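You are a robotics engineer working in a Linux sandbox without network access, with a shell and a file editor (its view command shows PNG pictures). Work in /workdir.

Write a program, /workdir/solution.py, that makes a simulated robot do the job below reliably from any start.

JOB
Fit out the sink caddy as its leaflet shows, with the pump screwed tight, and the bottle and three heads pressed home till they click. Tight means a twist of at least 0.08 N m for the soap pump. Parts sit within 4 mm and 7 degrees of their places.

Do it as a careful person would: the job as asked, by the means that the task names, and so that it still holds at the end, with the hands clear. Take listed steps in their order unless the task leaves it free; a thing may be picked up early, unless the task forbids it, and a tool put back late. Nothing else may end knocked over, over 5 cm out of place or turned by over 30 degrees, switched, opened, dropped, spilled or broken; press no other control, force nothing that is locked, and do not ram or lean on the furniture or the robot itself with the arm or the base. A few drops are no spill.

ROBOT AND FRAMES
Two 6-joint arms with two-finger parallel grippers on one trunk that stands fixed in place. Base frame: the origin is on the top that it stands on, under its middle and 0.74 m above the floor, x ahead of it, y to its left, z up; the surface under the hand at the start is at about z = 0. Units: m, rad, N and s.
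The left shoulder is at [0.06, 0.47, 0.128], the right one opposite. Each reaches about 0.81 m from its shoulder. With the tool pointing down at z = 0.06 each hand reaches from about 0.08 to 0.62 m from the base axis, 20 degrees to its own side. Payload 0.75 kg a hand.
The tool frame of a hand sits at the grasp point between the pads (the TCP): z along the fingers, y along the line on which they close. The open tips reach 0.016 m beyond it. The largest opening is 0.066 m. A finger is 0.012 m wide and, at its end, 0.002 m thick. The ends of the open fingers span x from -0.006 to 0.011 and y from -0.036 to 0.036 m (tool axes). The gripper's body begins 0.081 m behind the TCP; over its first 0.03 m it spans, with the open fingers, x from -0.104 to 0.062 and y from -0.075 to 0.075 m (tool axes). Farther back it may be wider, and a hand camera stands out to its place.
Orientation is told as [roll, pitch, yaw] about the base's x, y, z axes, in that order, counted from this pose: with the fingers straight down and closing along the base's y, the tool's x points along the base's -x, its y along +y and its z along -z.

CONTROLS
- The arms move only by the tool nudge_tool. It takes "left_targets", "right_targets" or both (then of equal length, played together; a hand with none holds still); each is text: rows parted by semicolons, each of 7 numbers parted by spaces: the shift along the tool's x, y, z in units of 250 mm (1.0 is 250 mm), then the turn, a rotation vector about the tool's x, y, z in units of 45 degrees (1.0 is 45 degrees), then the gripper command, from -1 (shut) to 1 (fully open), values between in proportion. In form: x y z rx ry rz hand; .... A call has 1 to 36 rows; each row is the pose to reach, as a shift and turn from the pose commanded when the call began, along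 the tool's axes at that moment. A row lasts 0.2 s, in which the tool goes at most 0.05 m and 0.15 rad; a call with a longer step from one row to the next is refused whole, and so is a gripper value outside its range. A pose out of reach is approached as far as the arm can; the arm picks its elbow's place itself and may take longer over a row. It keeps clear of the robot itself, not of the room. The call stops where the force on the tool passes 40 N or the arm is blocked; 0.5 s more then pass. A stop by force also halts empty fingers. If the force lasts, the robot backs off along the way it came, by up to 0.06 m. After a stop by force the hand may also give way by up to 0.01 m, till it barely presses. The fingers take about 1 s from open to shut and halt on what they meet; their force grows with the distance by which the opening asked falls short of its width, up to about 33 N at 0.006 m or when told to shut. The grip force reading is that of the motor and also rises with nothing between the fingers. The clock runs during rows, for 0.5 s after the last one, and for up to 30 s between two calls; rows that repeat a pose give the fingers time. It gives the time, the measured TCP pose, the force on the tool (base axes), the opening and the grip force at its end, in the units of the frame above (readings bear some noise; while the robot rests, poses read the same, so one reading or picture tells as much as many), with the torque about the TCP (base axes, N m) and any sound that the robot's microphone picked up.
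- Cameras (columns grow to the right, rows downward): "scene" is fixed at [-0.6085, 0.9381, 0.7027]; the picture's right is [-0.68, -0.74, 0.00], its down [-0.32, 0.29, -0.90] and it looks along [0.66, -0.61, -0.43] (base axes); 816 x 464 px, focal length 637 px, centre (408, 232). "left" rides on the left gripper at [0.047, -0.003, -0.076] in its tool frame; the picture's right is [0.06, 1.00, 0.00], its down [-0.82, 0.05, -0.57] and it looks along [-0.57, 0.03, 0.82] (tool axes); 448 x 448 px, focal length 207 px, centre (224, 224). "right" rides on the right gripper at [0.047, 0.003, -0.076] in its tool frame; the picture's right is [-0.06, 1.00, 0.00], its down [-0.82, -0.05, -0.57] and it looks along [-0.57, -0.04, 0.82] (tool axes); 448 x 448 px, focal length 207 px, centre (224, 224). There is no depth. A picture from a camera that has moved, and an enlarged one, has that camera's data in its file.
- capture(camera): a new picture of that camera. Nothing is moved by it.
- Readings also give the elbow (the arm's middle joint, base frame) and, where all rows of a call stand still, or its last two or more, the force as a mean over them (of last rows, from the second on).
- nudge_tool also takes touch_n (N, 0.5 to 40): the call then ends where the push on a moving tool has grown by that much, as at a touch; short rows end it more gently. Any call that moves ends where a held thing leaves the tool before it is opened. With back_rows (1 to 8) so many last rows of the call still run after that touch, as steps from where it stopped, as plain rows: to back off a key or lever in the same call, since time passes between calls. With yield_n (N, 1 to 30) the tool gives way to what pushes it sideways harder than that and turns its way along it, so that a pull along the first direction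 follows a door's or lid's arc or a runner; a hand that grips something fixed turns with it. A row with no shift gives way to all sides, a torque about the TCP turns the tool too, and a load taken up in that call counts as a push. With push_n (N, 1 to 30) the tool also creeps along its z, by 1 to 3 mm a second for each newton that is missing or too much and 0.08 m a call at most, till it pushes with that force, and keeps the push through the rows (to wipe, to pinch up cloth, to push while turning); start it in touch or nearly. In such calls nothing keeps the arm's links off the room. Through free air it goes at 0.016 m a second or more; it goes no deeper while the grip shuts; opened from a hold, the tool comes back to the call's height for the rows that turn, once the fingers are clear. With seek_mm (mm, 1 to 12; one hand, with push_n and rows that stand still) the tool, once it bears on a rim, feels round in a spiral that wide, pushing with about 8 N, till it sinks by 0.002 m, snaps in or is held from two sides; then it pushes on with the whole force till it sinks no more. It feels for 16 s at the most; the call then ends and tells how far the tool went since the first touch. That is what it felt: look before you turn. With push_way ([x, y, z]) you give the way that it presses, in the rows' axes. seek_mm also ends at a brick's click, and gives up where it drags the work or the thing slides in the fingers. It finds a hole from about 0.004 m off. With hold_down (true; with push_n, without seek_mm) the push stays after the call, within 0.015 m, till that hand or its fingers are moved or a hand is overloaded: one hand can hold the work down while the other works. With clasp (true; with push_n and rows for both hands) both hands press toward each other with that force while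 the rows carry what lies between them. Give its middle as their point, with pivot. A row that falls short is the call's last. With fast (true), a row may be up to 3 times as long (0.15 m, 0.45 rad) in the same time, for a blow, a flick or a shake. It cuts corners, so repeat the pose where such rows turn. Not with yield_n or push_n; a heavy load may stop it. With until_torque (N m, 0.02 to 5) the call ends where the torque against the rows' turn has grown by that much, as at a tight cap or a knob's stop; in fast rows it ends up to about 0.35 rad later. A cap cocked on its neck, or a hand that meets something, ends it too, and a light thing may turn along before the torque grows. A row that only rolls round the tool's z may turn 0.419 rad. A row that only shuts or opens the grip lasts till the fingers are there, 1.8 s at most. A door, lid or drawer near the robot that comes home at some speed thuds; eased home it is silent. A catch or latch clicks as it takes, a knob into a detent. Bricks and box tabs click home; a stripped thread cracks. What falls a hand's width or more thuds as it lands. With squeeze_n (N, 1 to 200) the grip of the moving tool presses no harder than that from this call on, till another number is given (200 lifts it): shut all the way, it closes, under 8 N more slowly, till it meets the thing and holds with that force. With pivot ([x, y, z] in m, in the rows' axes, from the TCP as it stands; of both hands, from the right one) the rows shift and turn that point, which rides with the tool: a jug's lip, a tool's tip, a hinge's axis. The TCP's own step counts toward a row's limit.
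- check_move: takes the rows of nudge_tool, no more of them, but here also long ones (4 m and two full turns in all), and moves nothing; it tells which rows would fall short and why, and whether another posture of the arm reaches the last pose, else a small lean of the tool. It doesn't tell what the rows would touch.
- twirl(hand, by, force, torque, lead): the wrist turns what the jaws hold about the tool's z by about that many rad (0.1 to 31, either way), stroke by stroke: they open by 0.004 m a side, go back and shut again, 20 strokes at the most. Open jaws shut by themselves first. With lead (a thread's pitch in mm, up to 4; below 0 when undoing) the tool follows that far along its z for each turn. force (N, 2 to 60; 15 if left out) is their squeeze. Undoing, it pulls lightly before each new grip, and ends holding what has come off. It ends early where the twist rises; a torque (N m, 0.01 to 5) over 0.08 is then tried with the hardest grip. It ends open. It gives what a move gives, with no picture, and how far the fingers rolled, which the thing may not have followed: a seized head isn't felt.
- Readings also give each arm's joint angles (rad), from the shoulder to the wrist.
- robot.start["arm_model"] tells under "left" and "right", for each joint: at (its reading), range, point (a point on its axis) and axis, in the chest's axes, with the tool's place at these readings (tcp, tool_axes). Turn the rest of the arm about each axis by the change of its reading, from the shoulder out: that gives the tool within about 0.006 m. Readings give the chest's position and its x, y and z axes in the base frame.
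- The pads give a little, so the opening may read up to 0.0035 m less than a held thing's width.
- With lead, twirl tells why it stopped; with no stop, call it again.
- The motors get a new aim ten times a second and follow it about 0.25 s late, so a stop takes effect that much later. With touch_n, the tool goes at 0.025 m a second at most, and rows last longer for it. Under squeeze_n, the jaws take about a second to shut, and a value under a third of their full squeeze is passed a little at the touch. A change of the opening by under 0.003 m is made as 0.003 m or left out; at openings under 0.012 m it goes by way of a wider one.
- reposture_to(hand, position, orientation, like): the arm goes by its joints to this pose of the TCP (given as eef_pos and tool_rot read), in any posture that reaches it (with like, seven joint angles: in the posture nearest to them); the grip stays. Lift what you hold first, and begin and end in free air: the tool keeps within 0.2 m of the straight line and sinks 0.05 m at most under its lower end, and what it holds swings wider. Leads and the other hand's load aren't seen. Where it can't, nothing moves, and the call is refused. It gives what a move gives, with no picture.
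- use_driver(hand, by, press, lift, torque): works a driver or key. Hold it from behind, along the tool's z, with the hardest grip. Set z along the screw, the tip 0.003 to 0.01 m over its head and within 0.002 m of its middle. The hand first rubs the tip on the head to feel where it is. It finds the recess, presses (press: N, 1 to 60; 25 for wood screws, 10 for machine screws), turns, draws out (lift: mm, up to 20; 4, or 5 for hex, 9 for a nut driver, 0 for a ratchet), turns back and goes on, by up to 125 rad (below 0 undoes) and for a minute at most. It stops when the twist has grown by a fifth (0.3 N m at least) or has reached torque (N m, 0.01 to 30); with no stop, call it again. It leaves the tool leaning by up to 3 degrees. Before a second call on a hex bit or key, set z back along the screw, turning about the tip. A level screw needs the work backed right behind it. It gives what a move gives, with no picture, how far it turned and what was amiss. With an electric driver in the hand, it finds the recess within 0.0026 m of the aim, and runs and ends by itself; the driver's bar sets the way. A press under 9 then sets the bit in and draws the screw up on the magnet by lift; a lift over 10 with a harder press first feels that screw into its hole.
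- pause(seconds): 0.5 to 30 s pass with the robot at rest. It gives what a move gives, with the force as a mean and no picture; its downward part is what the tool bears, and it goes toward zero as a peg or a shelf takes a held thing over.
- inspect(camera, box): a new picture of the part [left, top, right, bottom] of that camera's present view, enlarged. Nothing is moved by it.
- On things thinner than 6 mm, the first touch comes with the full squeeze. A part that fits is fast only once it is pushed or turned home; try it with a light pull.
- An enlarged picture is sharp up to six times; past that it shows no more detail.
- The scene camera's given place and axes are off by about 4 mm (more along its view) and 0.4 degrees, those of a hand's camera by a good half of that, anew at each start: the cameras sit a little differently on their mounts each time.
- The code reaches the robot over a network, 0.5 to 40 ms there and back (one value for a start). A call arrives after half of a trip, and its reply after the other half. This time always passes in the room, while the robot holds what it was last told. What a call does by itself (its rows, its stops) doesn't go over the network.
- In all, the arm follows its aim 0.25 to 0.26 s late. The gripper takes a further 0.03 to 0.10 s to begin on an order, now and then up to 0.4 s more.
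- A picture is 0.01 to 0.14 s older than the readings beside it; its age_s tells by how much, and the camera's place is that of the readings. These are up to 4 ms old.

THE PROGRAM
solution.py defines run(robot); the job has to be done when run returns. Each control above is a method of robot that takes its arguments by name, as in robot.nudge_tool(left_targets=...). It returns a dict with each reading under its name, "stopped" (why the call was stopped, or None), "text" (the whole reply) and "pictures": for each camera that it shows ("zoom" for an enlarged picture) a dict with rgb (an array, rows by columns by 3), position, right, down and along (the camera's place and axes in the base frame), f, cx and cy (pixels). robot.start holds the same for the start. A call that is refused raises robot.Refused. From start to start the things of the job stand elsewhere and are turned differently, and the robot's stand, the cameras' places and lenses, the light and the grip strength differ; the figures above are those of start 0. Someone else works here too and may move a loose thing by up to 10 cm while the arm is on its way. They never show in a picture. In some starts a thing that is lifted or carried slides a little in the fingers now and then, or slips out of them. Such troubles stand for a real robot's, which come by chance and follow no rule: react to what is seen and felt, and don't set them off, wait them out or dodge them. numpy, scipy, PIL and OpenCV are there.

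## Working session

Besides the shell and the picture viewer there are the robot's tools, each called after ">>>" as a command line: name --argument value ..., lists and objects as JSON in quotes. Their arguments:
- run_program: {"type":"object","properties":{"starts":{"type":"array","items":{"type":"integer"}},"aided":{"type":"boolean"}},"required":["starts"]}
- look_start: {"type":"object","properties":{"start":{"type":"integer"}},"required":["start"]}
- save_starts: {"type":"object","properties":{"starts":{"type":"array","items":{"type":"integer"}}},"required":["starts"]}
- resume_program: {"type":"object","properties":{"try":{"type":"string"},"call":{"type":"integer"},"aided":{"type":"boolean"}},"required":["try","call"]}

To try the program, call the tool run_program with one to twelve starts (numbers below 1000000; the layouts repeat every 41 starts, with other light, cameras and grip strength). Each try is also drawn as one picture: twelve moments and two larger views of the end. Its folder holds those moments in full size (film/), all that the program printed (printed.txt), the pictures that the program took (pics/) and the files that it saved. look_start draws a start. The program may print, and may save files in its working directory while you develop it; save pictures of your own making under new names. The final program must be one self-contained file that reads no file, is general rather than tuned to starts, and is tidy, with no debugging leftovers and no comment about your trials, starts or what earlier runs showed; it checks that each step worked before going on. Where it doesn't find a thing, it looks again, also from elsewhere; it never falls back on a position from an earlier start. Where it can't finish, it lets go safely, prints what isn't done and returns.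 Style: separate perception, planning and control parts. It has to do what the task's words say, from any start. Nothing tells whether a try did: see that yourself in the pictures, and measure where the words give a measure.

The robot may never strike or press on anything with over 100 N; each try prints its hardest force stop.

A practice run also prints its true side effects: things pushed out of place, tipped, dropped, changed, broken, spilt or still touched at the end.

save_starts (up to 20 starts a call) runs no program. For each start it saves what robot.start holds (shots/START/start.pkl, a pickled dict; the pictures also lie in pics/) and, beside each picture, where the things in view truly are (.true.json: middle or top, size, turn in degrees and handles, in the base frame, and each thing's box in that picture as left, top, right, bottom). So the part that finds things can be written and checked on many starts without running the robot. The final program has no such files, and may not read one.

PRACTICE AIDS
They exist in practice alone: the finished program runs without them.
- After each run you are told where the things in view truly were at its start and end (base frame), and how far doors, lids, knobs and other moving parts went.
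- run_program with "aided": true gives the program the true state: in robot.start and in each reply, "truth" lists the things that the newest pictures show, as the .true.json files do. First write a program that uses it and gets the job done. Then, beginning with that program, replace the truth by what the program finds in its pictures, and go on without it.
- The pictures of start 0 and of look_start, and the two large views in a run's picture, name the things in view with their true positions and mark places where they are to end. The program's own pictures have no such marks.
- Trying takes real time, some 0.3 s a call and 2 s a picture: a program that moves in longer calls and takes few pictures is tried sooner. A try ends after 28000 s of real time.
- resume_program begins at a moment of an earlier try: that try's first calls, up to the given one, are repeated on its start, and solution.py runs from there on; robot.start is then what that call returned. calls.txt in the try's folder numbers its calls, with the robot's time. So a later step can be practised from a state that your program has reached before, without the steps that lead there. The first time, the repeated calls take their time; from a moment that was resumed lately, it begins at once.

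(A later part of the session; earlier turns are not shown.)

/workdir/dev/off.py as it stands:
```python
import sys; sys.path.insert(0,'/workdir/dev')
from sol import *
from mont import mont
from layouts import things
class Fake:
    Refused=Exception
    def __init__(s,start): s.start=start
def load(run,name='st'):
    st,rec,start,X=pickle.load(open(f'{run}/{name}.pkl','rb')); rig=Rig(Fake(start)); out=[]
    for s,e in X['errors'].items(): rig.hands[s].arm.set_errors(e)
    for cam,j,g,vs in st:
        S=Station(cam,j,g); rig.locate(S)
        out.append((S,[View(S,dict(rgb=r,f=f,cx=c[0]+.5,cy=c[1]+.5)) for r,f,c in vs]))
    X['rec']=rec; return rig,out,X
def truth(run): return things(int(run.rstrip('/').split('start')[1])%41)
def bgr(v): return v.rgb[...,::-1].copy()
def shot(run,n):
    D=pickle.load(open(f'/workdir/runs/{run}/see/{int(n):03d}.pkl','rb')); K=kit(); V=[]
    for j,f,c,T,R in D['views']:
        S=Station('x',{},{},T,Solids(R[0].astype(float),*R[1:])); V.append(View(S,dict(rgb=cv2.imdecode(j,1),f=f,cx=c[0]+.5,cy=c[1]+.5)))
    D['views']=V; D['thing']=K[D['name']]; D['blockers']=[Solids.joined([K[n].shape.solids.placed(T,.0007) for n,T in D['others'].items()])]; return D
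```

>>> run_program --starts '[627,628,629,630,631,632,633,634,635,636,642,656]' --aided false

```text
start 627: the program ran to its end; ended at 1708 s after 1157 calls; force stops 0; side effects: none; picture: runs/102_start627/film.png
truly, at the start (base frame, m): sink caddy middle [0.441, -0.013, 0.021], turned 88.0 degrees; caddy divider middle [0.41, 0.295, 0.032], turned -90.0 degrees; caddy divider middle [0.41, 0.25, 0.032], turned -90.0 degrees; washing-up pad middle [0.31, 0.206, 0.013], turned -68.0 degrees; washing-up pad middle [0.314, 0.416, 0.013], turned 80.0 degrees; washing-up pad middle [0.326, 0.05, 0.013], turned -179.0 degrees; dish brush handle middle [0.452, -0.251, 0.054], turned -93.0 degrees; cup brush handle middle [0.517, -0.326, 0.064], turned -104.0 degrees; dish soap bottle middle [0.171, -0.008, 0.027], turned -25.0 degrees; soap pump middle [0.237, 0.149, 0.017], turned 82.0 degrees; pump head middle [0.375, -0.234, 0.011], turned 28.0 degrees; dish brush head middle [0.14, -0.249, 0.022], turned -112.0 degrees; cup brush head middle [0.324, -0.137, 0.02], turned 18.0 degrees; packing block middle [0.41, 0.25, 0.034], turned -90.0 degrees; caddy leaflet middle [0.618, -0.048, 0.133], turned -91.0 degrees
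truly, at the end (base frame, m): sink caddy middle [0.439, -0.015, 0.021], turned 88.0 degrees; caddy divider middle [0.439, -0.02, 0.038], turned -92.0 degrees; caddy divider middle [0.437, -0.055, 0.038], turned -92.0 degrees; washing-up pad middle [0.437, -0.073, 0.053], turned 88.0 degrees; washing-up pad middle [0.439, -0.036, 0.053], turned 89.0 degrees; washing-up pad middle [0.44, -0.003, 0.053], turned -89.0 degrees; dish brush handle middle [0.442, 0.048, 0.064], turned -59.0 degrees; cup brush handle middle [0.444, 0.104, 0.074], turned -58.0 degrees; dish soap bottle middle [0.435, -0.128, 0.058], turned 179.0 degrees; soap pump middle [0.435, -0.128, 0.083], turned 150.0 degrees; pump head middle [0.436, -0.114, 0.133], turned 90.0 degrees; dish brush head middle [0.442, 0.047, 0.127], turned 100.0 degrees; cup brush head middle [0.444, 0.103, 0.155], turned -135.0 degrees; packing block middle [0.41, 0.25, 0.034], turned -90.0 degrees
Trying again: the dish head is not where it was expected.
All parts are fitted.

start 628: the program ran to its end; ended at 1637 s after 1104 calls; force stops 0; side effects: none; picture: runs/102_start628/film.png
truly, at the start (base frame, m): sink caddy middle [0.34, -0.05, 0.021], turned -90.0 degrees; caddy divider middle [0.519, 0.256, 0.032], turned -77.0 degrees; caddy divider middle [0.529, 0.212, 0.032], turned -77.0 degrees; washing-up pad middle [0.283, 0.271, 0.013], turned -5.0 degrees; washing-up pad middle [0.263, 0.416, 0.013], turned 92.0 degrees; washing-up pad middle [0.198, 0.153, 0.013], turned 169.0 degrees; dish brush handle middle [0.45, -0.317, 0.054], turned -84.0 degrees; cup brush handle middle [0.323, -0.378, 0.064], turned -90.0 degrees; dish soap bottle middle [0.216, 0.041, 0.027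], turned -105.0 degrees; soap pump middle [0.125, 0.261, 0.017], turned 114.0 degrees; pump head middle [0.227, -0.139, 0.011], turned -171.0 degrees; dish brush head middle [0.438, -0.031, 0.022], turned -161.0 degrees; cup brush head middle [0.345, -0.314, 0.02], turned -93.0 degrees; packing block middle [0.529, 0.212, 0.034], turned -77.0 degrees; caddy leaflet middle [0.593, -0.104, 0.133], turned -86.0 degrees
truly, at the end (base frame, m): sink caddy middle [0.339, -0.05, 0.021], turned -90.0 degrees; caddy divider middle [0.339, -0.045, 0.038], turned -90.0 degrees; caddy divider middle [0.339, -0.01, 0.038], turned -90.0 degrees; washing-up pad middle [0.339, 0.008, 0.053], turned 90.0 degrees; washing-up pad middle [0.339, -0.029, 0.053], turned 90.0 degrees; washing-up pad middle [0.34, -0.064, 0.053], turned -89.0 degrees; dish brush handle middle [0.34, -0.111, 0.064], turned 131.0 degrees; cup brush handle middle [0.34, -0.168, 0.074], turned -148.0 degrees; dish soap bottle middle [0.339, 0.063, 0.058], turned 179.0 degrees; soap pump middle [0.339, 0.063, 0.083], turned 46.0 degrees; pump head middle [0.339, 0.05, 0.133], turned -91.0 degrees; dish brush head middle [0.34, -0.111, 0.127], turned -143.0 degrees; cup brush head middle [0.34, -0.168, 0.155], turned -45.0 degrees
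Trying again: stopped in row 11 (right hand): the held thing left the tool; the commanded pose is now the measured one.
All parts are fitted.

start 629: the program ran to its end; ended at 1779 s after 1217 calls; force stops 0; side effects: none; picture: runs/102_start629/film.png
truly, at the start (base frame, m): sink caddy middle [0.404, 0.05, 0.021], turned -77.0 degrees; caddy divider middle [0.442, 0.361, 0.032], turned -92.0 degrees; caddy divider middle [0.44, 0.316, 0.032], turned -92.0 degrees; washing-up pad middle [0.436, 0.458, 0.013], turned 85.0 degrees; washing-up pad middle [0.278, 0.318, 0.013], turned 46.0 degrees; washing-up pad middle [0.116, 0.162, 0.013], turned 79.0 degrees; dish brush handle middle [0.433, -0.162, 0.054], turned -109.0 degrees; cup brush handle middle [0.474, -0.238, 0.064], turned -52.0 degrees; dish soap bottle middle [0.165, 0.036, 0.027], turned 112.0 degrees; soap pump middle [0.287, 0.083, 0.017], turned -97.0 degrees; pump head middle [0.314, -0.311, 0.011], turned 81.0 degrees; dish brush head middle [0.349, -0.177, 0.022], turned 115.0 degrees; cup brush head middle [0.41, -0.354, 0.02], turned 56.0 degrees; packing block middle [0.44, 0.316, 0.034], turned -92.0 degrees; caddy leaflet middle [0.601, 0.009, 0.133], turned -92.0 degrees
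truly, at the end (base frame, m): sink caddy middle [0.404, 0.05, 0.021], turned -77.0 degrees; caddy divider middle [0.403, 0.055, 0.038], turned -77.0 degrees; caddy divider middle [0.394, 0.089, 0.038], turned -77.0 degrees; washing-up pad middle [0.39, 0.105, 0.053], turned -78.0 degrees; washing-up pad middle [0.399, 0.072, 0.053], turned 102.0 degrees; washing-up pad middle [0.408, 0.036, 0.053], turned 104.0 degrees; dish brush handle middle [0.418, -0.009, 0.064], turned -97.0 degrees; cup brush handle middle [0.431, -0.064, 0.074], turned -42.0 degrees; dish soap bottle middle [0.378, 0.16, 0.058], turned -168.0 degrees; soap pump middle [0.378, 0.16, 0.083], turned 164.0 degrees; pump head middle [0.381, 0.147, 0.133], turned -77.0 degrees; dish brush head middle [0.418, -0.009, 0.127], turned 136.0 degrees; cup brush head middle [0.431, -0.064, 0.155], turned -119.0 degrees; packing block middle [0.44, 0.316, 0.034], turned -92.0 degrees
Trying again: the bottle is not where it was expected.
Trying again: the pump is not where it was expected.
All parts are fitted.

start 630: the program ran to its end; ended at 1633 s after 1093 calls; force stops 0; side effects: none; picture: runs/102_start630/film.png
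truly, at the start (base frame, m): sink caddy middle [0.261, -0.009, 0.021], turned -173.0 degrees; caddy divider middle [0.355, 0.436, 0.032], turned -69.0 degrees; caddy divider middle [0.371, 0.394, 0.032], turned -69.0 degrees; washing-up pad middle [0.248, 0.187, 0.013], turned 79.0 degrees; washing-up pad middle [0.073, 0.294, 0.013], turned -152.0 degrees; washing-up pad middle [0.36, 0.134, 0.013], turned -2.0 degrees; dish brush handle middle [0.311, -0.152, 0.054], turned -112.0 degrees; cup brush handle middle [0.382, -0.143, 0.064], turned -55.0 degrees; dish soap bottle middle [0.134, 0.163, 0.027], turned 120.0 degrees; soap pump middle [0.384, 0.252, 0.017], turned 38.0 degrees; pump head middle [0.108, -0.149, 0.011], turned -77.0 degrees; dish brush head middle [0.436, -0.24, 0.022], turned 156.0 degrees; cup brush head middle [0.222, -0.33, 0.02], turned 41.0 degrees; caddy leaflet middle [0.566, 0.07, 0.133], turned -92.0 degrees; packing block middle [0.371, 0.394, 0.034], turned -69.0 degrees
truly, at the end (base frame, m): sink caddy middle [0.26, -0.006, 0.021], turned -172.0 degrees; caddy divider middle [0.265, -0.005, 0.038], turned -172.0 degrees; caddy divider middle [0.299, -0.001, 0.038], turned -172.0 degrees; washing-up pad middle [0.316, 0.002, 0.053], turned 8.0 degrees; washing-up pad middle [0.281, -0.004, 0.053], turned 8.0 degrees; washing-up pad middle [0.246, -0.007, 0.053], turned 8.0 degrees; dish brush handle middle [0.198, -0.014, 0.064], turned -163.0 degrees; cup brush handle middle [0.143, -0.021, 0.074], turned 41.0 degrees; dish soap bottle middle [0.372, 0.01, 0.058], turned 98.0 degrees; soap pump middle [0.372, 0.01, 0.083], turned 38.0 degrees; pump head middle [0.359, 0.008, 0.133], turned -172.0 degrees; dish brush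 head middle [0.198, -0.014, 0.127], turned -175.0 degrees; cup brush head middle [0.143, -0.021, 0.155], turned -139.0 degrees; packing block middle [0.37, 0.394, 0.034], turned -70.0 degrees
All parts are fitted.

start 631: the program ran to its end; ended at 1578 s after 1070 calls; force stops 0; side effects: none; picture: runs/102_start631/film.png
truly, at the start (base frame, m): sink caddy middle [0.273, -0.062, 0.021], turned 89.0 degrees; caddy divider middle [0.379, 0.316, 0.032], turned -113.0 degrees; caddy divider middle [0.361, 0.275, 0.032], turned -113.0 degrees; washing-up pad middle [0.11, 0.104, 0.013], turned -132.0 degrees; washing-up pad middle [0.163, 0.313, 0.013], turned 92.0 degrees; washing-up pad middle [0.171, 0.165, 0.013], turned -13.0 degrees; dish brush handle middle [0.314, -0.257, 0.054], turned -74.0 degrees; cup brush handle middle [0.252, -0.319, 0.064], turned -96.0 degrees; dish soap bottle middle [-0.007, 0.157, 0.027], turned 115.0 degrees; soap pump middle [0.397, 0.003, 0.017], turned 119.0 degrees; pump head middle [0.109, 0.019, 0.011], turned 145.0 degrees; dish brush head middle [0.264, -0.453, 0.022], turned -70.0 degrees; cup brush head middle [0.157, -0.085, 0.02], turned -125.0 degrees; packing block middle [0.361, 0.275, 0.034], turned -113.0 degrees; caddy leaflet middle [0.559, -0.041, 0.133], turned -89.0 degrees
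truly, at the end (base frame, m): sink caddy middle [0.271, -0.062, 0.021], turned 89.0 degrees; caddy divider middle [0.271, -0.067, 0.038], turned -91.0 degrees; caddy divider middle [0.271, -0.102, 0.038], turned 89.0 degrees; washing-up pad middle [0.271, -0.117, 0.053], turned 89.0 degrees; washing-up pad middle [0.27, -0.082, 0.053], turned 89.0 degrees; washing-up pad middle [0.273, -0.047, 0.053], turned 92.0 degrees; dish brush handle middle [0.273, 0.001, 0.064], turned 81.0 degrees; cup brush handle middle [0.274, 0.057, 0.074], turned 84.0 degrees; dish soap bottle middle [0.269, -0.175, 0.058], turned 88.0 degrees; soap pump middle [0.269, -0.175, 0.083], turned -47.0 degrees; pump head middle [0.27, -0.161, 0.133], turned 89.0 degrees; dish brush head middle [0.273, 0.001, 0.127], turned 156.0 degrees; cup brush head middle [0.274, 0.057, 0.155], turned 44.0 degrees; packing block middle [0.36, 0.275, 0.034], turned -113.0 degrees
All parts are fitted.

start 632: the program ran to its end; ended at 1501 s after 1020 calls; force stops 0; side effects: none; picture: runs/102_start632/film.png
truly, at the start (base frame, m): sink caddy middle [0.296, 0.065, 0.021], turned 98.0 degrees; caddy divider middle [0.31, 0.445, 0.032], turned -90.0 degrees; caddy divider middle [0.31, 0.4, 0.032], turned -90.0 degrees; washing-up pad middle [0.118, 0.258, 0.013], turned -53.0 degrees; washing-up pad middle [0.32, 0.538, 0.013], turned -125.0 degrees; washing-up pad middle [0.148, 0.09, 0.013], turned -11.0 degrees; dish brush handle middle [0.331, -0.125, 0.054], turned -70.0 degrees; cup brush handle middle [0.178, -0.263, 0.064], turned -113.0 degrees; dish soap bottle middle [0.184, -0.142, 0.027], turned 169.0 degrees; soap pump middle [0.317, 0.289, 0.017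], turned 154.0 degrees; pump head middle [0.133, -0.052, 0.011], turned -15.0 degrees; dish brush head middle [0.065, -0.213, 0.022], turned 88.0 degrees; cup brush head middle [0.365, -0.221, 0.02], turned 70.0 degrees; caddy leaflet middle [0.5, 0.171, 0.133], turned -88.0 degrees; packing block middle [0.31, 0.4, 0.034], turned -90.0 degrees
truly, at the end (base frame, m): sink caddy middle [0.295, 0.066, 0.021], turned 98.0 degrees; caddy divider middle [0.296, 0.061, 0.038], turned 98.0 degrees; caddy divider middle [0.301, 0.026, 0.038], turned 98.0 degrees; washing-up pad middle [0.305, 0.008, 0.053], turned 98.0 degrees; washing-up pad middle [0.298, 0.044, 0.053], turned 97.0 degrees; washing-up pad middle [0.293, 0.079, 0.053], turned 96.0 degrees; dish brush handle middle [0.287, 0.128, 0.064], turned -35.0 degrees; cup brush handle middle [0.279, 0.183, 0.074], turned 139.0 degrees; dish soap bottle middle [0.311, -0.046, 0.058], turned -173.0 degrees; soap pump middle [0.311, -0.046, 0.083], turned 156.0 degrees; pump head middle [0.31, -0.033, 0.133], turned 98.0 degrees; dish brush head middle [0.287, 0.128, 0.127], turned -80.0 degrees; cup brush head middle [0.279, 0.183, 0.155], turned -96.0 degrees; packing block middle [0.31, 0.4, 0.034], turned -90.0 degrees; caddy leaflet middle [0.5, 0.171, 0.133], turned -88.0 degrees
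Trying again: the blue pad does not sit right yet.
All parts are fitted.

start 633: the program ran to its end; ended at 1566 s after 1076 calls; force stops 0; side effects: none; picture: runs/102_start633/film.png
truly, at the start (base frame, m): sink caddy middle [0.335, -0.086, 0.021], turned -91.0 degrees; caddy divider middle [0.458, 0.261, 0.032], turned -95.0 degrees; caddy divider middle [0.454, 0.216, 0.032], turned -95.0 degrees; washing-up pad middle [0.398, 0.403, 0.013], turned 2.0 degrees; washing-up pad middle [0.185, 0.246, 0.013], turned -119.0 degrees; washing-up pad middle [0.327, 0.293, 0.013], turned 151.0 degrees; dish brush handle middle [0.308, -0.311, 0.054], turned -74.0 degrees; cup brush handle middle [0.364, -0.434, 0.064], turned -68.0 degrees; dish soap bottle middle [0.457, 0.068, 0.027], turned 76.0 degrees; soap pump middle [0.215, 0.128, 0.017], turned -20.0 degrees; pump head middle [0.238, -0.021, 0.011], turned 60.0 degrees; dish brush head middle [0.445, -0.191, 0.022], turned -152.0 degrees; cup brush head middle [0.357, -0.506, 0.02], turned -60.0 degrees; packing block middle [0.454, 0.216, 0.034], turned -95.0 degrees; caddy leaflet middle [0.619, -0.062, 0.133], turned -90.0 degrees
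truly, at the end (base frame, m): sink caddy middle [0.333, -0.085, 0.021], turned -90.0 degrees; caddy divider middle [0.333, -0.08, 0.038], turned -90.0 degrees; caddy divider middle [0.333, -0.045, 0.038], turned -90.0 degrees; washing-up pad middle [0.333, -0.029, 0.053], turned 90.0 degrees; washing-up pad middle [0.333, -0.064, 0.053], turned -90.0 degrees; washing-up pad middle [0.331, -0.099, 0.053], turned -90.0 degrees; dish brush handle middle [0.332, -0.147, 0.064], turned 167.0 degrees; cup brush handle middle [0.332, -0.202, 0.074], turned -145.0 degrees; dish soap bottle middle [0.334, 0.029, 0.058], turned 178.0 degrees; soap pump middle [0.334, 0.029, 0.083], turned -176.0 degrees; pump head middle [0.334, 0.015, 0.133], turned -91.0 degrees; dish brush head middle [0.332, -0.147, 0.127], turned -136.0 degrees; cup brush head middle [0.332, -0.202, 0.155], turned -151.0 degrees; packing block middle [0.454, 0.217, 0.034], turned -94.0 degrees
Trying again: the pump is not where it was expected.
All parts are fitted.

start 634: the program ran to its end; ended at 1591 s after 1052 calls; force stops 0; side effects: none; picture: runs/102_start634/film.png
truly, at the start (base frame, m): sink caddy middle [0.382, -0.029, 0.021], turned -75.0 degrees; caddy divider middle [0.482, 0.293, 0.032], turned -105.0 degrees; caddy divider middle [0.47, 0.25, 0.032], turned -105.0 degrees; washing-up pad middle [0.225, 0.436, 0.013], turned 66.0 degrees; washing-up pad middle [0.164, 0.271, 0.013], turned -22.0 degrees; washing-up pad middle [0.299, 0.19, 0.013], turned -154.0 degrees; dish brush handle middle [0.387, -0.24, 0.054], turned -87.0 degrees; cup brush handle middle [0.375, -0.374, 0.064], turned -100.0 degrees; dish soap bottle middle [0.133,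 0.134, 0.027], turned -105.0 degrees; soap pump middle [0.358, 0.352, 0.017], turned 66.0 degrees; pump head middle [0.237, -0.253, 0.011], turned -134.0 degrees; dish brush head middle [0.209, -0.167, 0.022], turned -140.0 degrees; cup brush head middle [0.148, -0.015, 0.02], turned -13.0 degrees; packing block middle [0.47, 0.25, 0.034], turned -105.0 degrees; caddy leaflet middle [0.614, -0.105, 0.133], turned -88.0 degrees
truly, at the end (base frame, m): sink caddy middle [0.381, -0.03, 0.021], turned -75.0 degrees; caddy divider middle [0.38, -0.025, 0.038], turned -75.0 degrees; caddy divider middle [0.372, 0.009, 0.038], turned -75.0 degrees; washing-up pad middle [0.367, 0.024, 0.053], turned 105.0 degrees; washing-up pad middle [0.376, -0.009, 0.053], turned 104.0 degrees; washing-up pad middle [0.385, -0.043, 0.053], turned -74.0 degrees; dish brush handle middle [0.398, -0.09, 0.064], turned -131.0 degrees; cup brush handle middle [0.413, -0.143, 0.074], turned 175.0 degrees; dish soap bottle middle [0.352, 0.079, 0.058], turned -165.0 degrees; soap pump middle [0.352, 0.079, 0.083], turned 104.0 degrees; pump head middle [0.355, 0.066, 0.134], turned -77.0 degrees; dish brush head middle [0.398, -0.09, 0.127], turned -73.0 degrees; cup brush head middle [0.413, -0.143, 0.155], turned -108.0 degrees; packing block middle [0.469, 0.25, 0.034], turned -105.0 degrees
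All parts are fitted.

start 635: the program ran to its end; ended at 1515 s after 1030 calls; force stops 0; side effects: none; picture: runs/102_start635/film.png
truly, at the start (base frame, m): sink caddy middle [0.266, -0.151, 0.021], turned -176.0 degrees; caddy divider middle [0.314, 0.232, 0.032], turned -72.0 degrees; caddy divider middle [0.327, 0.19, 0.032], turned -72.0 degrees; washing-up pad middle [0.378, 0.37, 0.013], turned 21.0 degrees; washing-up pad middle [0.323, -0.023, 0.013], turned -46.0 degrees; washing-up pad middle [0.588, 0.28, 0.013], turned -49.0 degrees; dish brush handle middle [0.313, -0.309, 0.054], turned -83.0 degrees; cup brush handle middle [0.465, -0.397, 0.064], turned -115.0 degrees; dish soap bottle middle [0.111, 0.286, 0.027], turned -172.0 degrees; soap pump middle [0.058, 0.14, 0.017], turned -71.0 degrees; pump head middle [0.261, 0.072, 0.011], turned -172.0 degrees; dish brush head middle [0.249, -0.315, 0.022], turned 70.0 degrees; cup brush head middle [0.157, -0.273, 0.02], turned -87.0 degrees; packing block middle [0.327, 0.19, 0.034], turned -72.0 degrees; caddy leaflet middle [0.608, -0.092, 0.133], turned -92.0 degrees
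truly, at the end (base frame, m): sink caddy middle [0.265, -0.147, 0.021], turned -175.0 degrees; caddy divider middle [0.269, -0.147, 0.038], turned 5.0 degrees; caddy divider middle [0.304, -0.143, 0.038], turned -175.0 degrees; washing-up pad middle [0.319, -0.143, 0.053], turned -175.0 degrees; washing-up pad middle [0.286, -0.143, 0.053], turned -174.0 degrees; washing-up pad middle [0.252, -0.148, 0.053], turned -175.0 degrees; dish brush handle middle [0.202, -0.152, 0.064], turned -49.0 degrees; cup brush handle middle [0.147, -0.157, 0.074], turned -175.0 degrees; dish soap bottle middle [0.377, -0.137, 0.058], turned 94.0 degrees; soap pump middle [0.377, -0.137, 0.083], turned 72.0 degrees; pump head middle [0.364, -0.138, 0.133], turned -176.0 degrees; dish brush head middle [0.202, -0.152, 0.127], turned -118.0 degrees; cup brush head middle [0.146, -0.157, 0.155], turned -11.0 degrees; packing block middle [0.331, 0.187, 0.034], turned -69.0 degrees
All parts are fitted.

start 636: the program ran to its end; ended at 1810 s after 1281 calls; force stops 0; side effects: none; picture: runs/102_start636/film.png
truly, at the start (base frame, m): sink caddy middle [0.289, 0.086, 0.021], turned -91.0 degrees; caddy divider middle [0.353, 0.399, 0.032], turned -76.0 degrees; caddy divider middle [0.364, 0.355, 0.032], turned -76.0 degrees; washing-up pad middle [0.403, 0.196, 0.013], turned 143.0 degrees; washing-up pad middle [0.237, 0.349, 0.013], turned -41.0 degrees; washing-up pad middle [0.401, 0.07, 0.013], turned 33.0 degrees; dish brush handle middle [0.333, -0.141, 0.054], turned -104.0 degrees; cup brush handle middle [0.418, -0.301, 0.064], turned -65.0 degrees; dish soap bottle middle [0.186, 0.149, 0.027], turned -107.0 degrees; soap pump middle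 [0.012, 0.136, 0.017], turned 108.0 degrees; pump head middle [0.088, 0.053, 0.011], turned -49.0 degrees; dish brush head middle [0.12, -0.049, 0.022], turned 155.0 degrees; cup brush head middle [0.229, -0.131, 0.02], turned -21.0 degrees; caddy leaflet middle [0.56, 0.082, 0.133], turned -92.0 degrees; packing block middle [0.364, 0.355, 0.034], turned -76.0 degrees
truly, at the end (base frame, m): sink caddy middle [0.289, 0.086, 0.021], turned -91.0 degrees; caddy divider middle [0.29, 0.091, 0.038], turned -91.0 degrees; caddy divider middle [0.29, 0.126, 0.038], turned 89.0 degrees; washing-up pad middle [0.289, 0.141, 0.053], turned 90.0 degrees; washing-up pad middle [0.288, 0.106, 0.053], turned 89.0 degrees; washing-up pad middle [0.289, 0.073, 0.053], turned 88.0 degrees; dish brush handle middle [0.288, 0.024, 0.064], turned 84.0 degrees; cup brush handle middle [0.288, -0.031, 0.074], turned -126.0 degrees; dish soap bottle middle [0.29, 0.199, 0.058], turned -1.0 degrees; soap pump middle [0.29, 0.199, 0.083], turned 4.0 degrees; pump head middle [0.29, 0.186, 0.134], turned -91.0 degrees; dish brush head middle [0.288, 0.024, 0.127], turned -169.0 degrees; cup brush head middle [0.288, -0.031, 0.155], turned -135.0 degrees; packing block middle [0.364, 0.355, 0.034], turned -76.0 degrees
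Trying again: the pump is not where it was expected.
Trying again: stopped in row 5 (right hand): the held thing left the tool; the commanded pose is now the measured one.
All parts are fitted.

start 642: the program ran to its end; ended at 1706 s after 1167 calls; force stops 0; side effects: none; picture: runs/102_start642/film.png
truly, at the start (base frame, m): sink caddy middle [0.259, -0.225, 0.021], turned 0.0 degrees; caddy divider middle [0.399, 0.213, 0.032], turned -114.0 degrees; caddy divider middle [0.38, 0.172, 0.032], turned -114.0 degrees; washing-up pad middle [0.355, 0.335, 0.013], turned 28.0 degrees; washing-up pad middle [0.251, 0.347, 0.013], turned -19.0 degrees; washing-up pad middle [0.538, 0.185, 0.013], turned 70.0 degrees; dish brush handle middle [0.329, -0.314, 0.054], turned -79.0 degrees; cup brush handle middle [0.533, -0.375, 0.064], turned -67.0 degrees; dish soap bottle middle [0.173, 0.062, 0.027], turned 107.0 degrees; soap pump middle [0.4, 0.088, 0.017], turned 59.0 degrees; pump head middle [0.462, -0.153, 0.011], turned 97.0 degrees; dish brush head middle [0.261, -0.016, 0.022], turned 163.0 degrees; cup brush head middle [0.37, -0.558, 0.02], turned -78.0 degrees; caddy leaflet middle [0.609, -0.127, 0.133], turned -90.0 degrees; packing block middle [0.38, 0.172, 0.034], turned -114.0 degrees
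truly, at the end (base frame, m): sink caddy middle [0.259, -0.225, 0.021], turned 0.0 degrees; caddy divider middle [0.254, -0.224, 0.038], turned 180.0 degrees; caddy divider middle [0.219, -0.226, 0.038], turned 179.0 degrees; washing-up pad middle [0.203, -0.224, 0.053], turned 179.0 degrees; washing-up pad middle [0.237, -0.224, 0.053], turned -1.0 degrees; washing-up pad middle [0.273, -0.223, 0.053], turned 0.0 degrees; dish brush handle middle [0.321, -0.225, 0.064], turned 19.0 degrees; cup brush handle middle [0.377, -0.225, 0.074], turned -161.0 degrees; dish soap bottle middle [0.145, -0.224, 0.058], turned 89.0 degrees; soap pump middle [0.145, -0.224, 0.083], turned -47.0 degrees; pump head middle [0.159, -0.224, 0.133], turned 0.0 degrees; dish brush head middle [0.321, -0.225, 0.127], turned 174.0 degrees; cup brush head middle [0.377, -0.226, 0.155], turned -165.0 degrees; packing block middle [0.383, 0.167, 0.034], turned -114.0 degrees
Trying again: the pump is not where it was expected.
All parts are fitted.

start 656: the program ran to its end; ended at 1547 s after 1023 calls; force stops 0; side effects: none; picture: runs/102_start656/film.png
truly, at the start (base frame, m): sink caddy middle [0.373, 0.043, 0.021], turned -85.0 degrees; caddy divider middle [0.391, 0.422, 0.032], turned -98.0 degrees; caddy divider middle [0.385, 0.378, 0.032], turned -98.0 degrees; washing-up pad middle [0.208, 0.243, 0.013], turned -88.0 degrees; washing-up pad middle [0.08, 0.143, 0.013], turned -88.0 degrees; washing-up pad middle [0.239, 0.026, 0.013], turned 166.0 degrees; dish brush handle middle [0.36, -0.154, 0.054], turned -66.0 degrees; cup brush handle middle [0.287, -0.175, 0.064], turned -64.0 degrees; dish soap bottle middle [0.212, 0.497,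 0.027], turned 81.0 degrees; soap pump middle [0.276, 0.289, 0.017], turned -80.0 degrees; pump head middle [0.106, 0.269, 0.011], turned 79.0 degrees; dish brush head middle [0.368, -0.226, 0.022], turned -173.0 degrees; cup brush head middle [0.237, -0.346, 0.02], turned -19.0 degrees; caddy leaflet middle [0.559, 0.087, 0.133], turned -88.0 degrees; packing block middle [0.385, 0.378, 0.034], turned -98.0 degrees
truly, at the end (base frame, m): sink caddy middle [0.373, 0.043, 0.021], turned -85.0 degrees; caddy divider middle [0.372, 0.047, 0.038], turned -85.0 degrees; caddy divider middle [0.369, 0.082, 0.038], turned -85.0 degrees; washing-up pad middle [0.368, 0.099, 0.053], turned -85.0 degrees; washing-up pad middle [0.37, 0.064, 0.053], turned 96.0 degrees; washing-up pad middle [0.374, 0.03, 0.053], turned 95.0 degrees; dish brush handle middle [0.378, -0.018, 0.064], turned -74.0 degrees; cup brush handle middle [0.384, -0.074, 0.074], turned -51.0 degrees; dish soap bottle middle [0.363, 0.155, 0.058], turned -174.0 degrees; soap pump middle [0.363, 0.155, 0.083], turned -160.0 degrees; pump head middle [0.364, 0.142, 0.133], turned -84.0 degrees; dish brush head middle [0.378, -0.019, 0.127], turned -157.0 degrees; cup brush head middle [0.384, -0.074, 0.155], turned -156.0 degrees; packing block middle [0.384, 0.378, 0.034], turned -98.0 degrees
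All parts are fitted.
```

```bash
cd /workdir && cat > dev/m102.py <<'EOF'
import numpy as np
# order: caddy, divider, divider, blue, yellow, red pad, dish handle, cup handle, bottle, pump, pump head, dish head, cup head  (x y z mm, yaw)
D={627:"439 -15 21 88;439 -20 38 -92;437 -55 38 -92;437 -73 53 88;439 -36 53 89;440 -3 53 -89;442 48 64 0;444 104 74 0;435 -128 58 179;435 -128 83 0;436 -114 133 90;442 47 127 0;444 103 155 0",
628:"339 -50 21 -90;339 -45 38 -90;339 -10 38 -90;339 8 53 90;339 -29 53 90;340 -64 53 -89;340 -111 64 0;340 -168 74 0;339 63 58 179;339 63 83 0;339 50 133 -91;340 -111 127 0;340 -168 155 0",
629:"404 50 21 -77;403 55 38 -77;394 89 38 -77;390 105 53 -78;399 72 53 102;408 36 53 104;418 -9 64 0;431 -64 74 0;378 160 58 -168;378 160 83 0;381 147 133 -77;418 -9 127 0;431 -64 155 0",
630:"260 -6 21 -172;265 -5 38 -172;299 -1 38 -172;316 2 53 8;281 -4 53 8;246 -7 53 8;198 -14 64 0;143 -21 74 0;372 10 58 98;372 10 83 0;359 8 133 -172;198 -14 127 0;143 -21 155 0",
631:"271 -62 21 89;271 -67 38 -91;271 -102 38 89;271 -117 53 89;270 -82 53 89;273 -47 53 92;273 1 64 0;274 57 74 0;269 -175 58 88;269 -175 83 0;270 -161 133 89;273 1 127 0;274 57 155 0",
632:"295 66 21 98;296 61 38 98;301 26 38 98;305 8 53 98;298 44 53 97;293 79 53 96;287 128 64 0;279 183 74 0;311 -46 58 -173;311 -46 83 0;310 -33 133 98;287 128 127 0;279 183 155 0",
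633:"333 -85 21 -90;333 -80 38 -90;333 -45 38 -90;333 -29 53 90;333 -64 53 -90;331 -99 53 -90;332 -147 64 0;332 -202 74 0;334 29 58 178;334 29 83 0;334 15 133 -91;332 -147 127 0;332 -202 155 0",
634:"381 -30 21 -75;380 -25 38 -75;372 9 38 -75;367 24 53 105;376 -9 53 104;385 -43 53 -74;398 -90 64 0;413 -143 74 0;352 79 58 -165;352 79 83 0;355 66 134 -77;398 -90 127 0;413 -143 155 0",
635:"265 -147 21 -175;269 -147 38 5;304 -143 38 -175;319 -143 53 -175;286 -143 53 -174;252 -148 53 -175;202 -152 64 0;147 -157 74 0;377 -137 58 94;377 -137 83 0;364 -138 133 -176;202 -152 127 0;146 -157 155 0",
636:"289 86 21 -91;290 91 38 -91;290 126 38 89;289 141 53 90;288 106 53 89;289 73 53 88;288 24 64 0;288 -31 74 0;290 199 58 -1;290 199 83 0;290 186 134 -91;288 24 127 0;288 -31 155 0",
642:"259 -225 21 0;254 -224 38 180;219 -226 38 179;203 -224 53 179;237 -224 53 -1;273 -223 53 0;321 -225 64 0;377 -225 74 0;145 -224 58 89;145 -224 83 0;159 -224 133 0;321 -225 127 0;377 -226 155 0",
656:"373 43 21 -85;372 47 38 -85;369 82 38 -85;368 99 53 -85;370 64 53 96;374 30 53 95;378 -18 64 0;384 -74 74 0;363 155 58 -174;363 155 83 0;364 142 133 -84;378 -19 127 0;384 -74 155 0"}
W=[('divider',-4.5,38,180),('divider',-39.5,38,180),('blue',-57,53,180),('yellow',-22,53,180),('red',13,53,180),('dish handle',62,63.5,0),('cup handle',118,73.5,0),('bottle',-113,58,90),('pump',-113,83,0),('pump head',-99.5,133.3,360),('dish head',62,126.7,0),('cup head',118,155,0)]
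for s,t in D.items():
    c,*P=np.array([r.split() for r in t.split(';')],float); a=np.radians(c[3]); R=np.array([[np.cos(a),np.sin(a)],[-np.sin(a),np.cos(a)]])
    E=[(np.linalg.norm([*(R@(p[:2]-c[:2])-[x,0]),p[2]-z]),abs((p[3]-c[3]+per/2)%per-per/2) if per else 0,n) for p,(n,x,z,per) in zip(P,W)]
    print(s,'worst %.1f mm (%s), %.0f deg'%(max(E)[0],max(E)[2],max(e[1] for e in E)))
EOF
python3 dev/m102.py; cat /tmp/plan_new.out; cmp solution.py runs/102_start627/solution.py && echo same
```

```text
627 worst 1.5 mm (cup handle), 3 deg
628 worst 1.5 mm (dish handle), 1 deg
629 worst 1.7 mm (red), 1 deg
630 worst 1.5 mm (cup handle), 0 deg
631 worst 2.7 mm (red), 3 deg
632 worst 2.6 mm (blue), 2 deg
633 worst 2.2 mm (red), 2 deg
634 worst 1.8 mm (cup handle), 2 deg
635 worst 2.9 mm (blue), 1 deg
636 worst 2.4 mm (yellow), 1 deg
642 worst 2.2 mm (red), 1 deg
656 worst 1.4 mm (yellow), 1 deg
same
```

View /workdir/runs/102_start628/film.png

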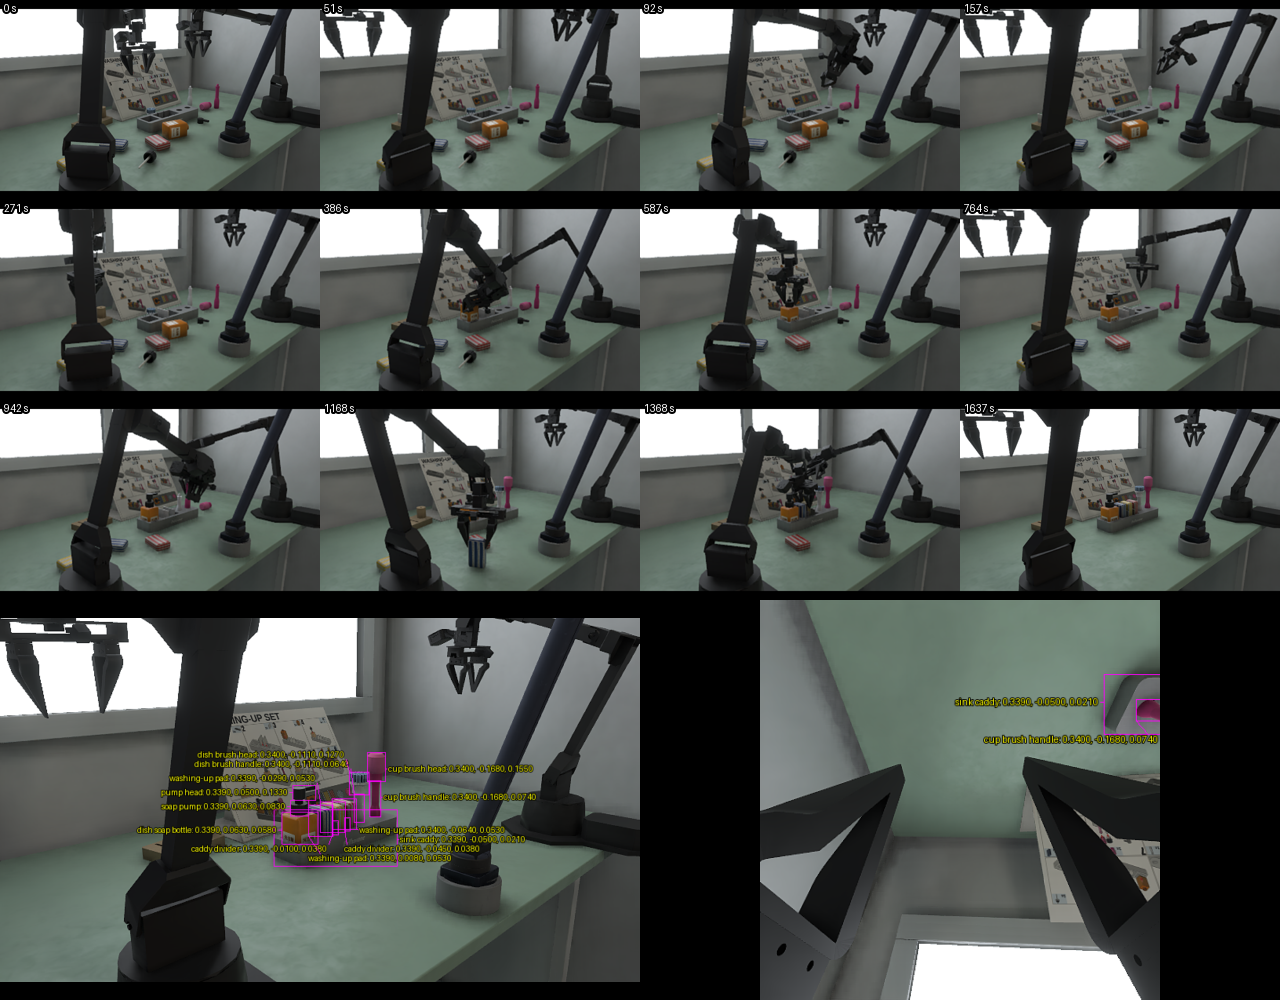

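View /workdir/runs/102_start636/film.png

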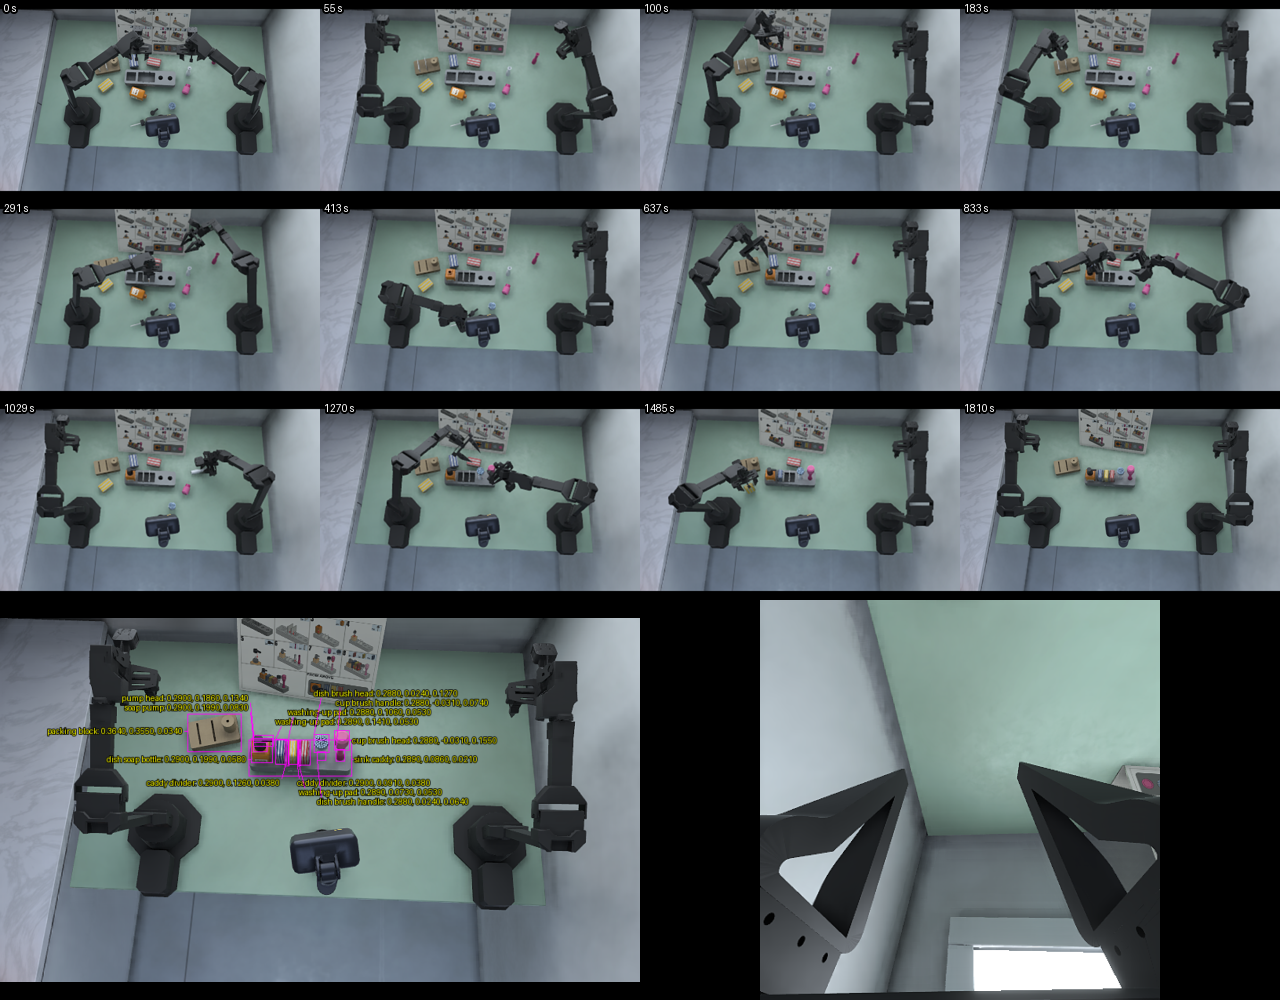

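```bash
cd /workdir && for i in $(seq 1 56); do pgrep -f t20.py >/dev/null || break; sleep 10; done; cat /tmp/plan_new.out; wc -l /tmp/a.txt /tmp/b.txt; for f in a b; do diff <(sed -E 's/ [0-9]+s / /' /tmp/${f}_old.txt) <(sed -E 's/ [0-9]+s / /' /tmp/$f.txt) | grep -c '^>'; done; cmp solution.py dev/final_ctx17.py && cmp solution.py runs/102_start656/solution.py && echo final; grep -n "DEV\|open(\|pickle\|truth" solution.py | head
```

```text
a
30: [10] FAIL 
b
5: [4] FAIL 
27: [4] FAIL 
30: [10] FAIL 
   42 /tmp/a.txt
   42 /tmp/b.txt
   84 total
0
1
final
```

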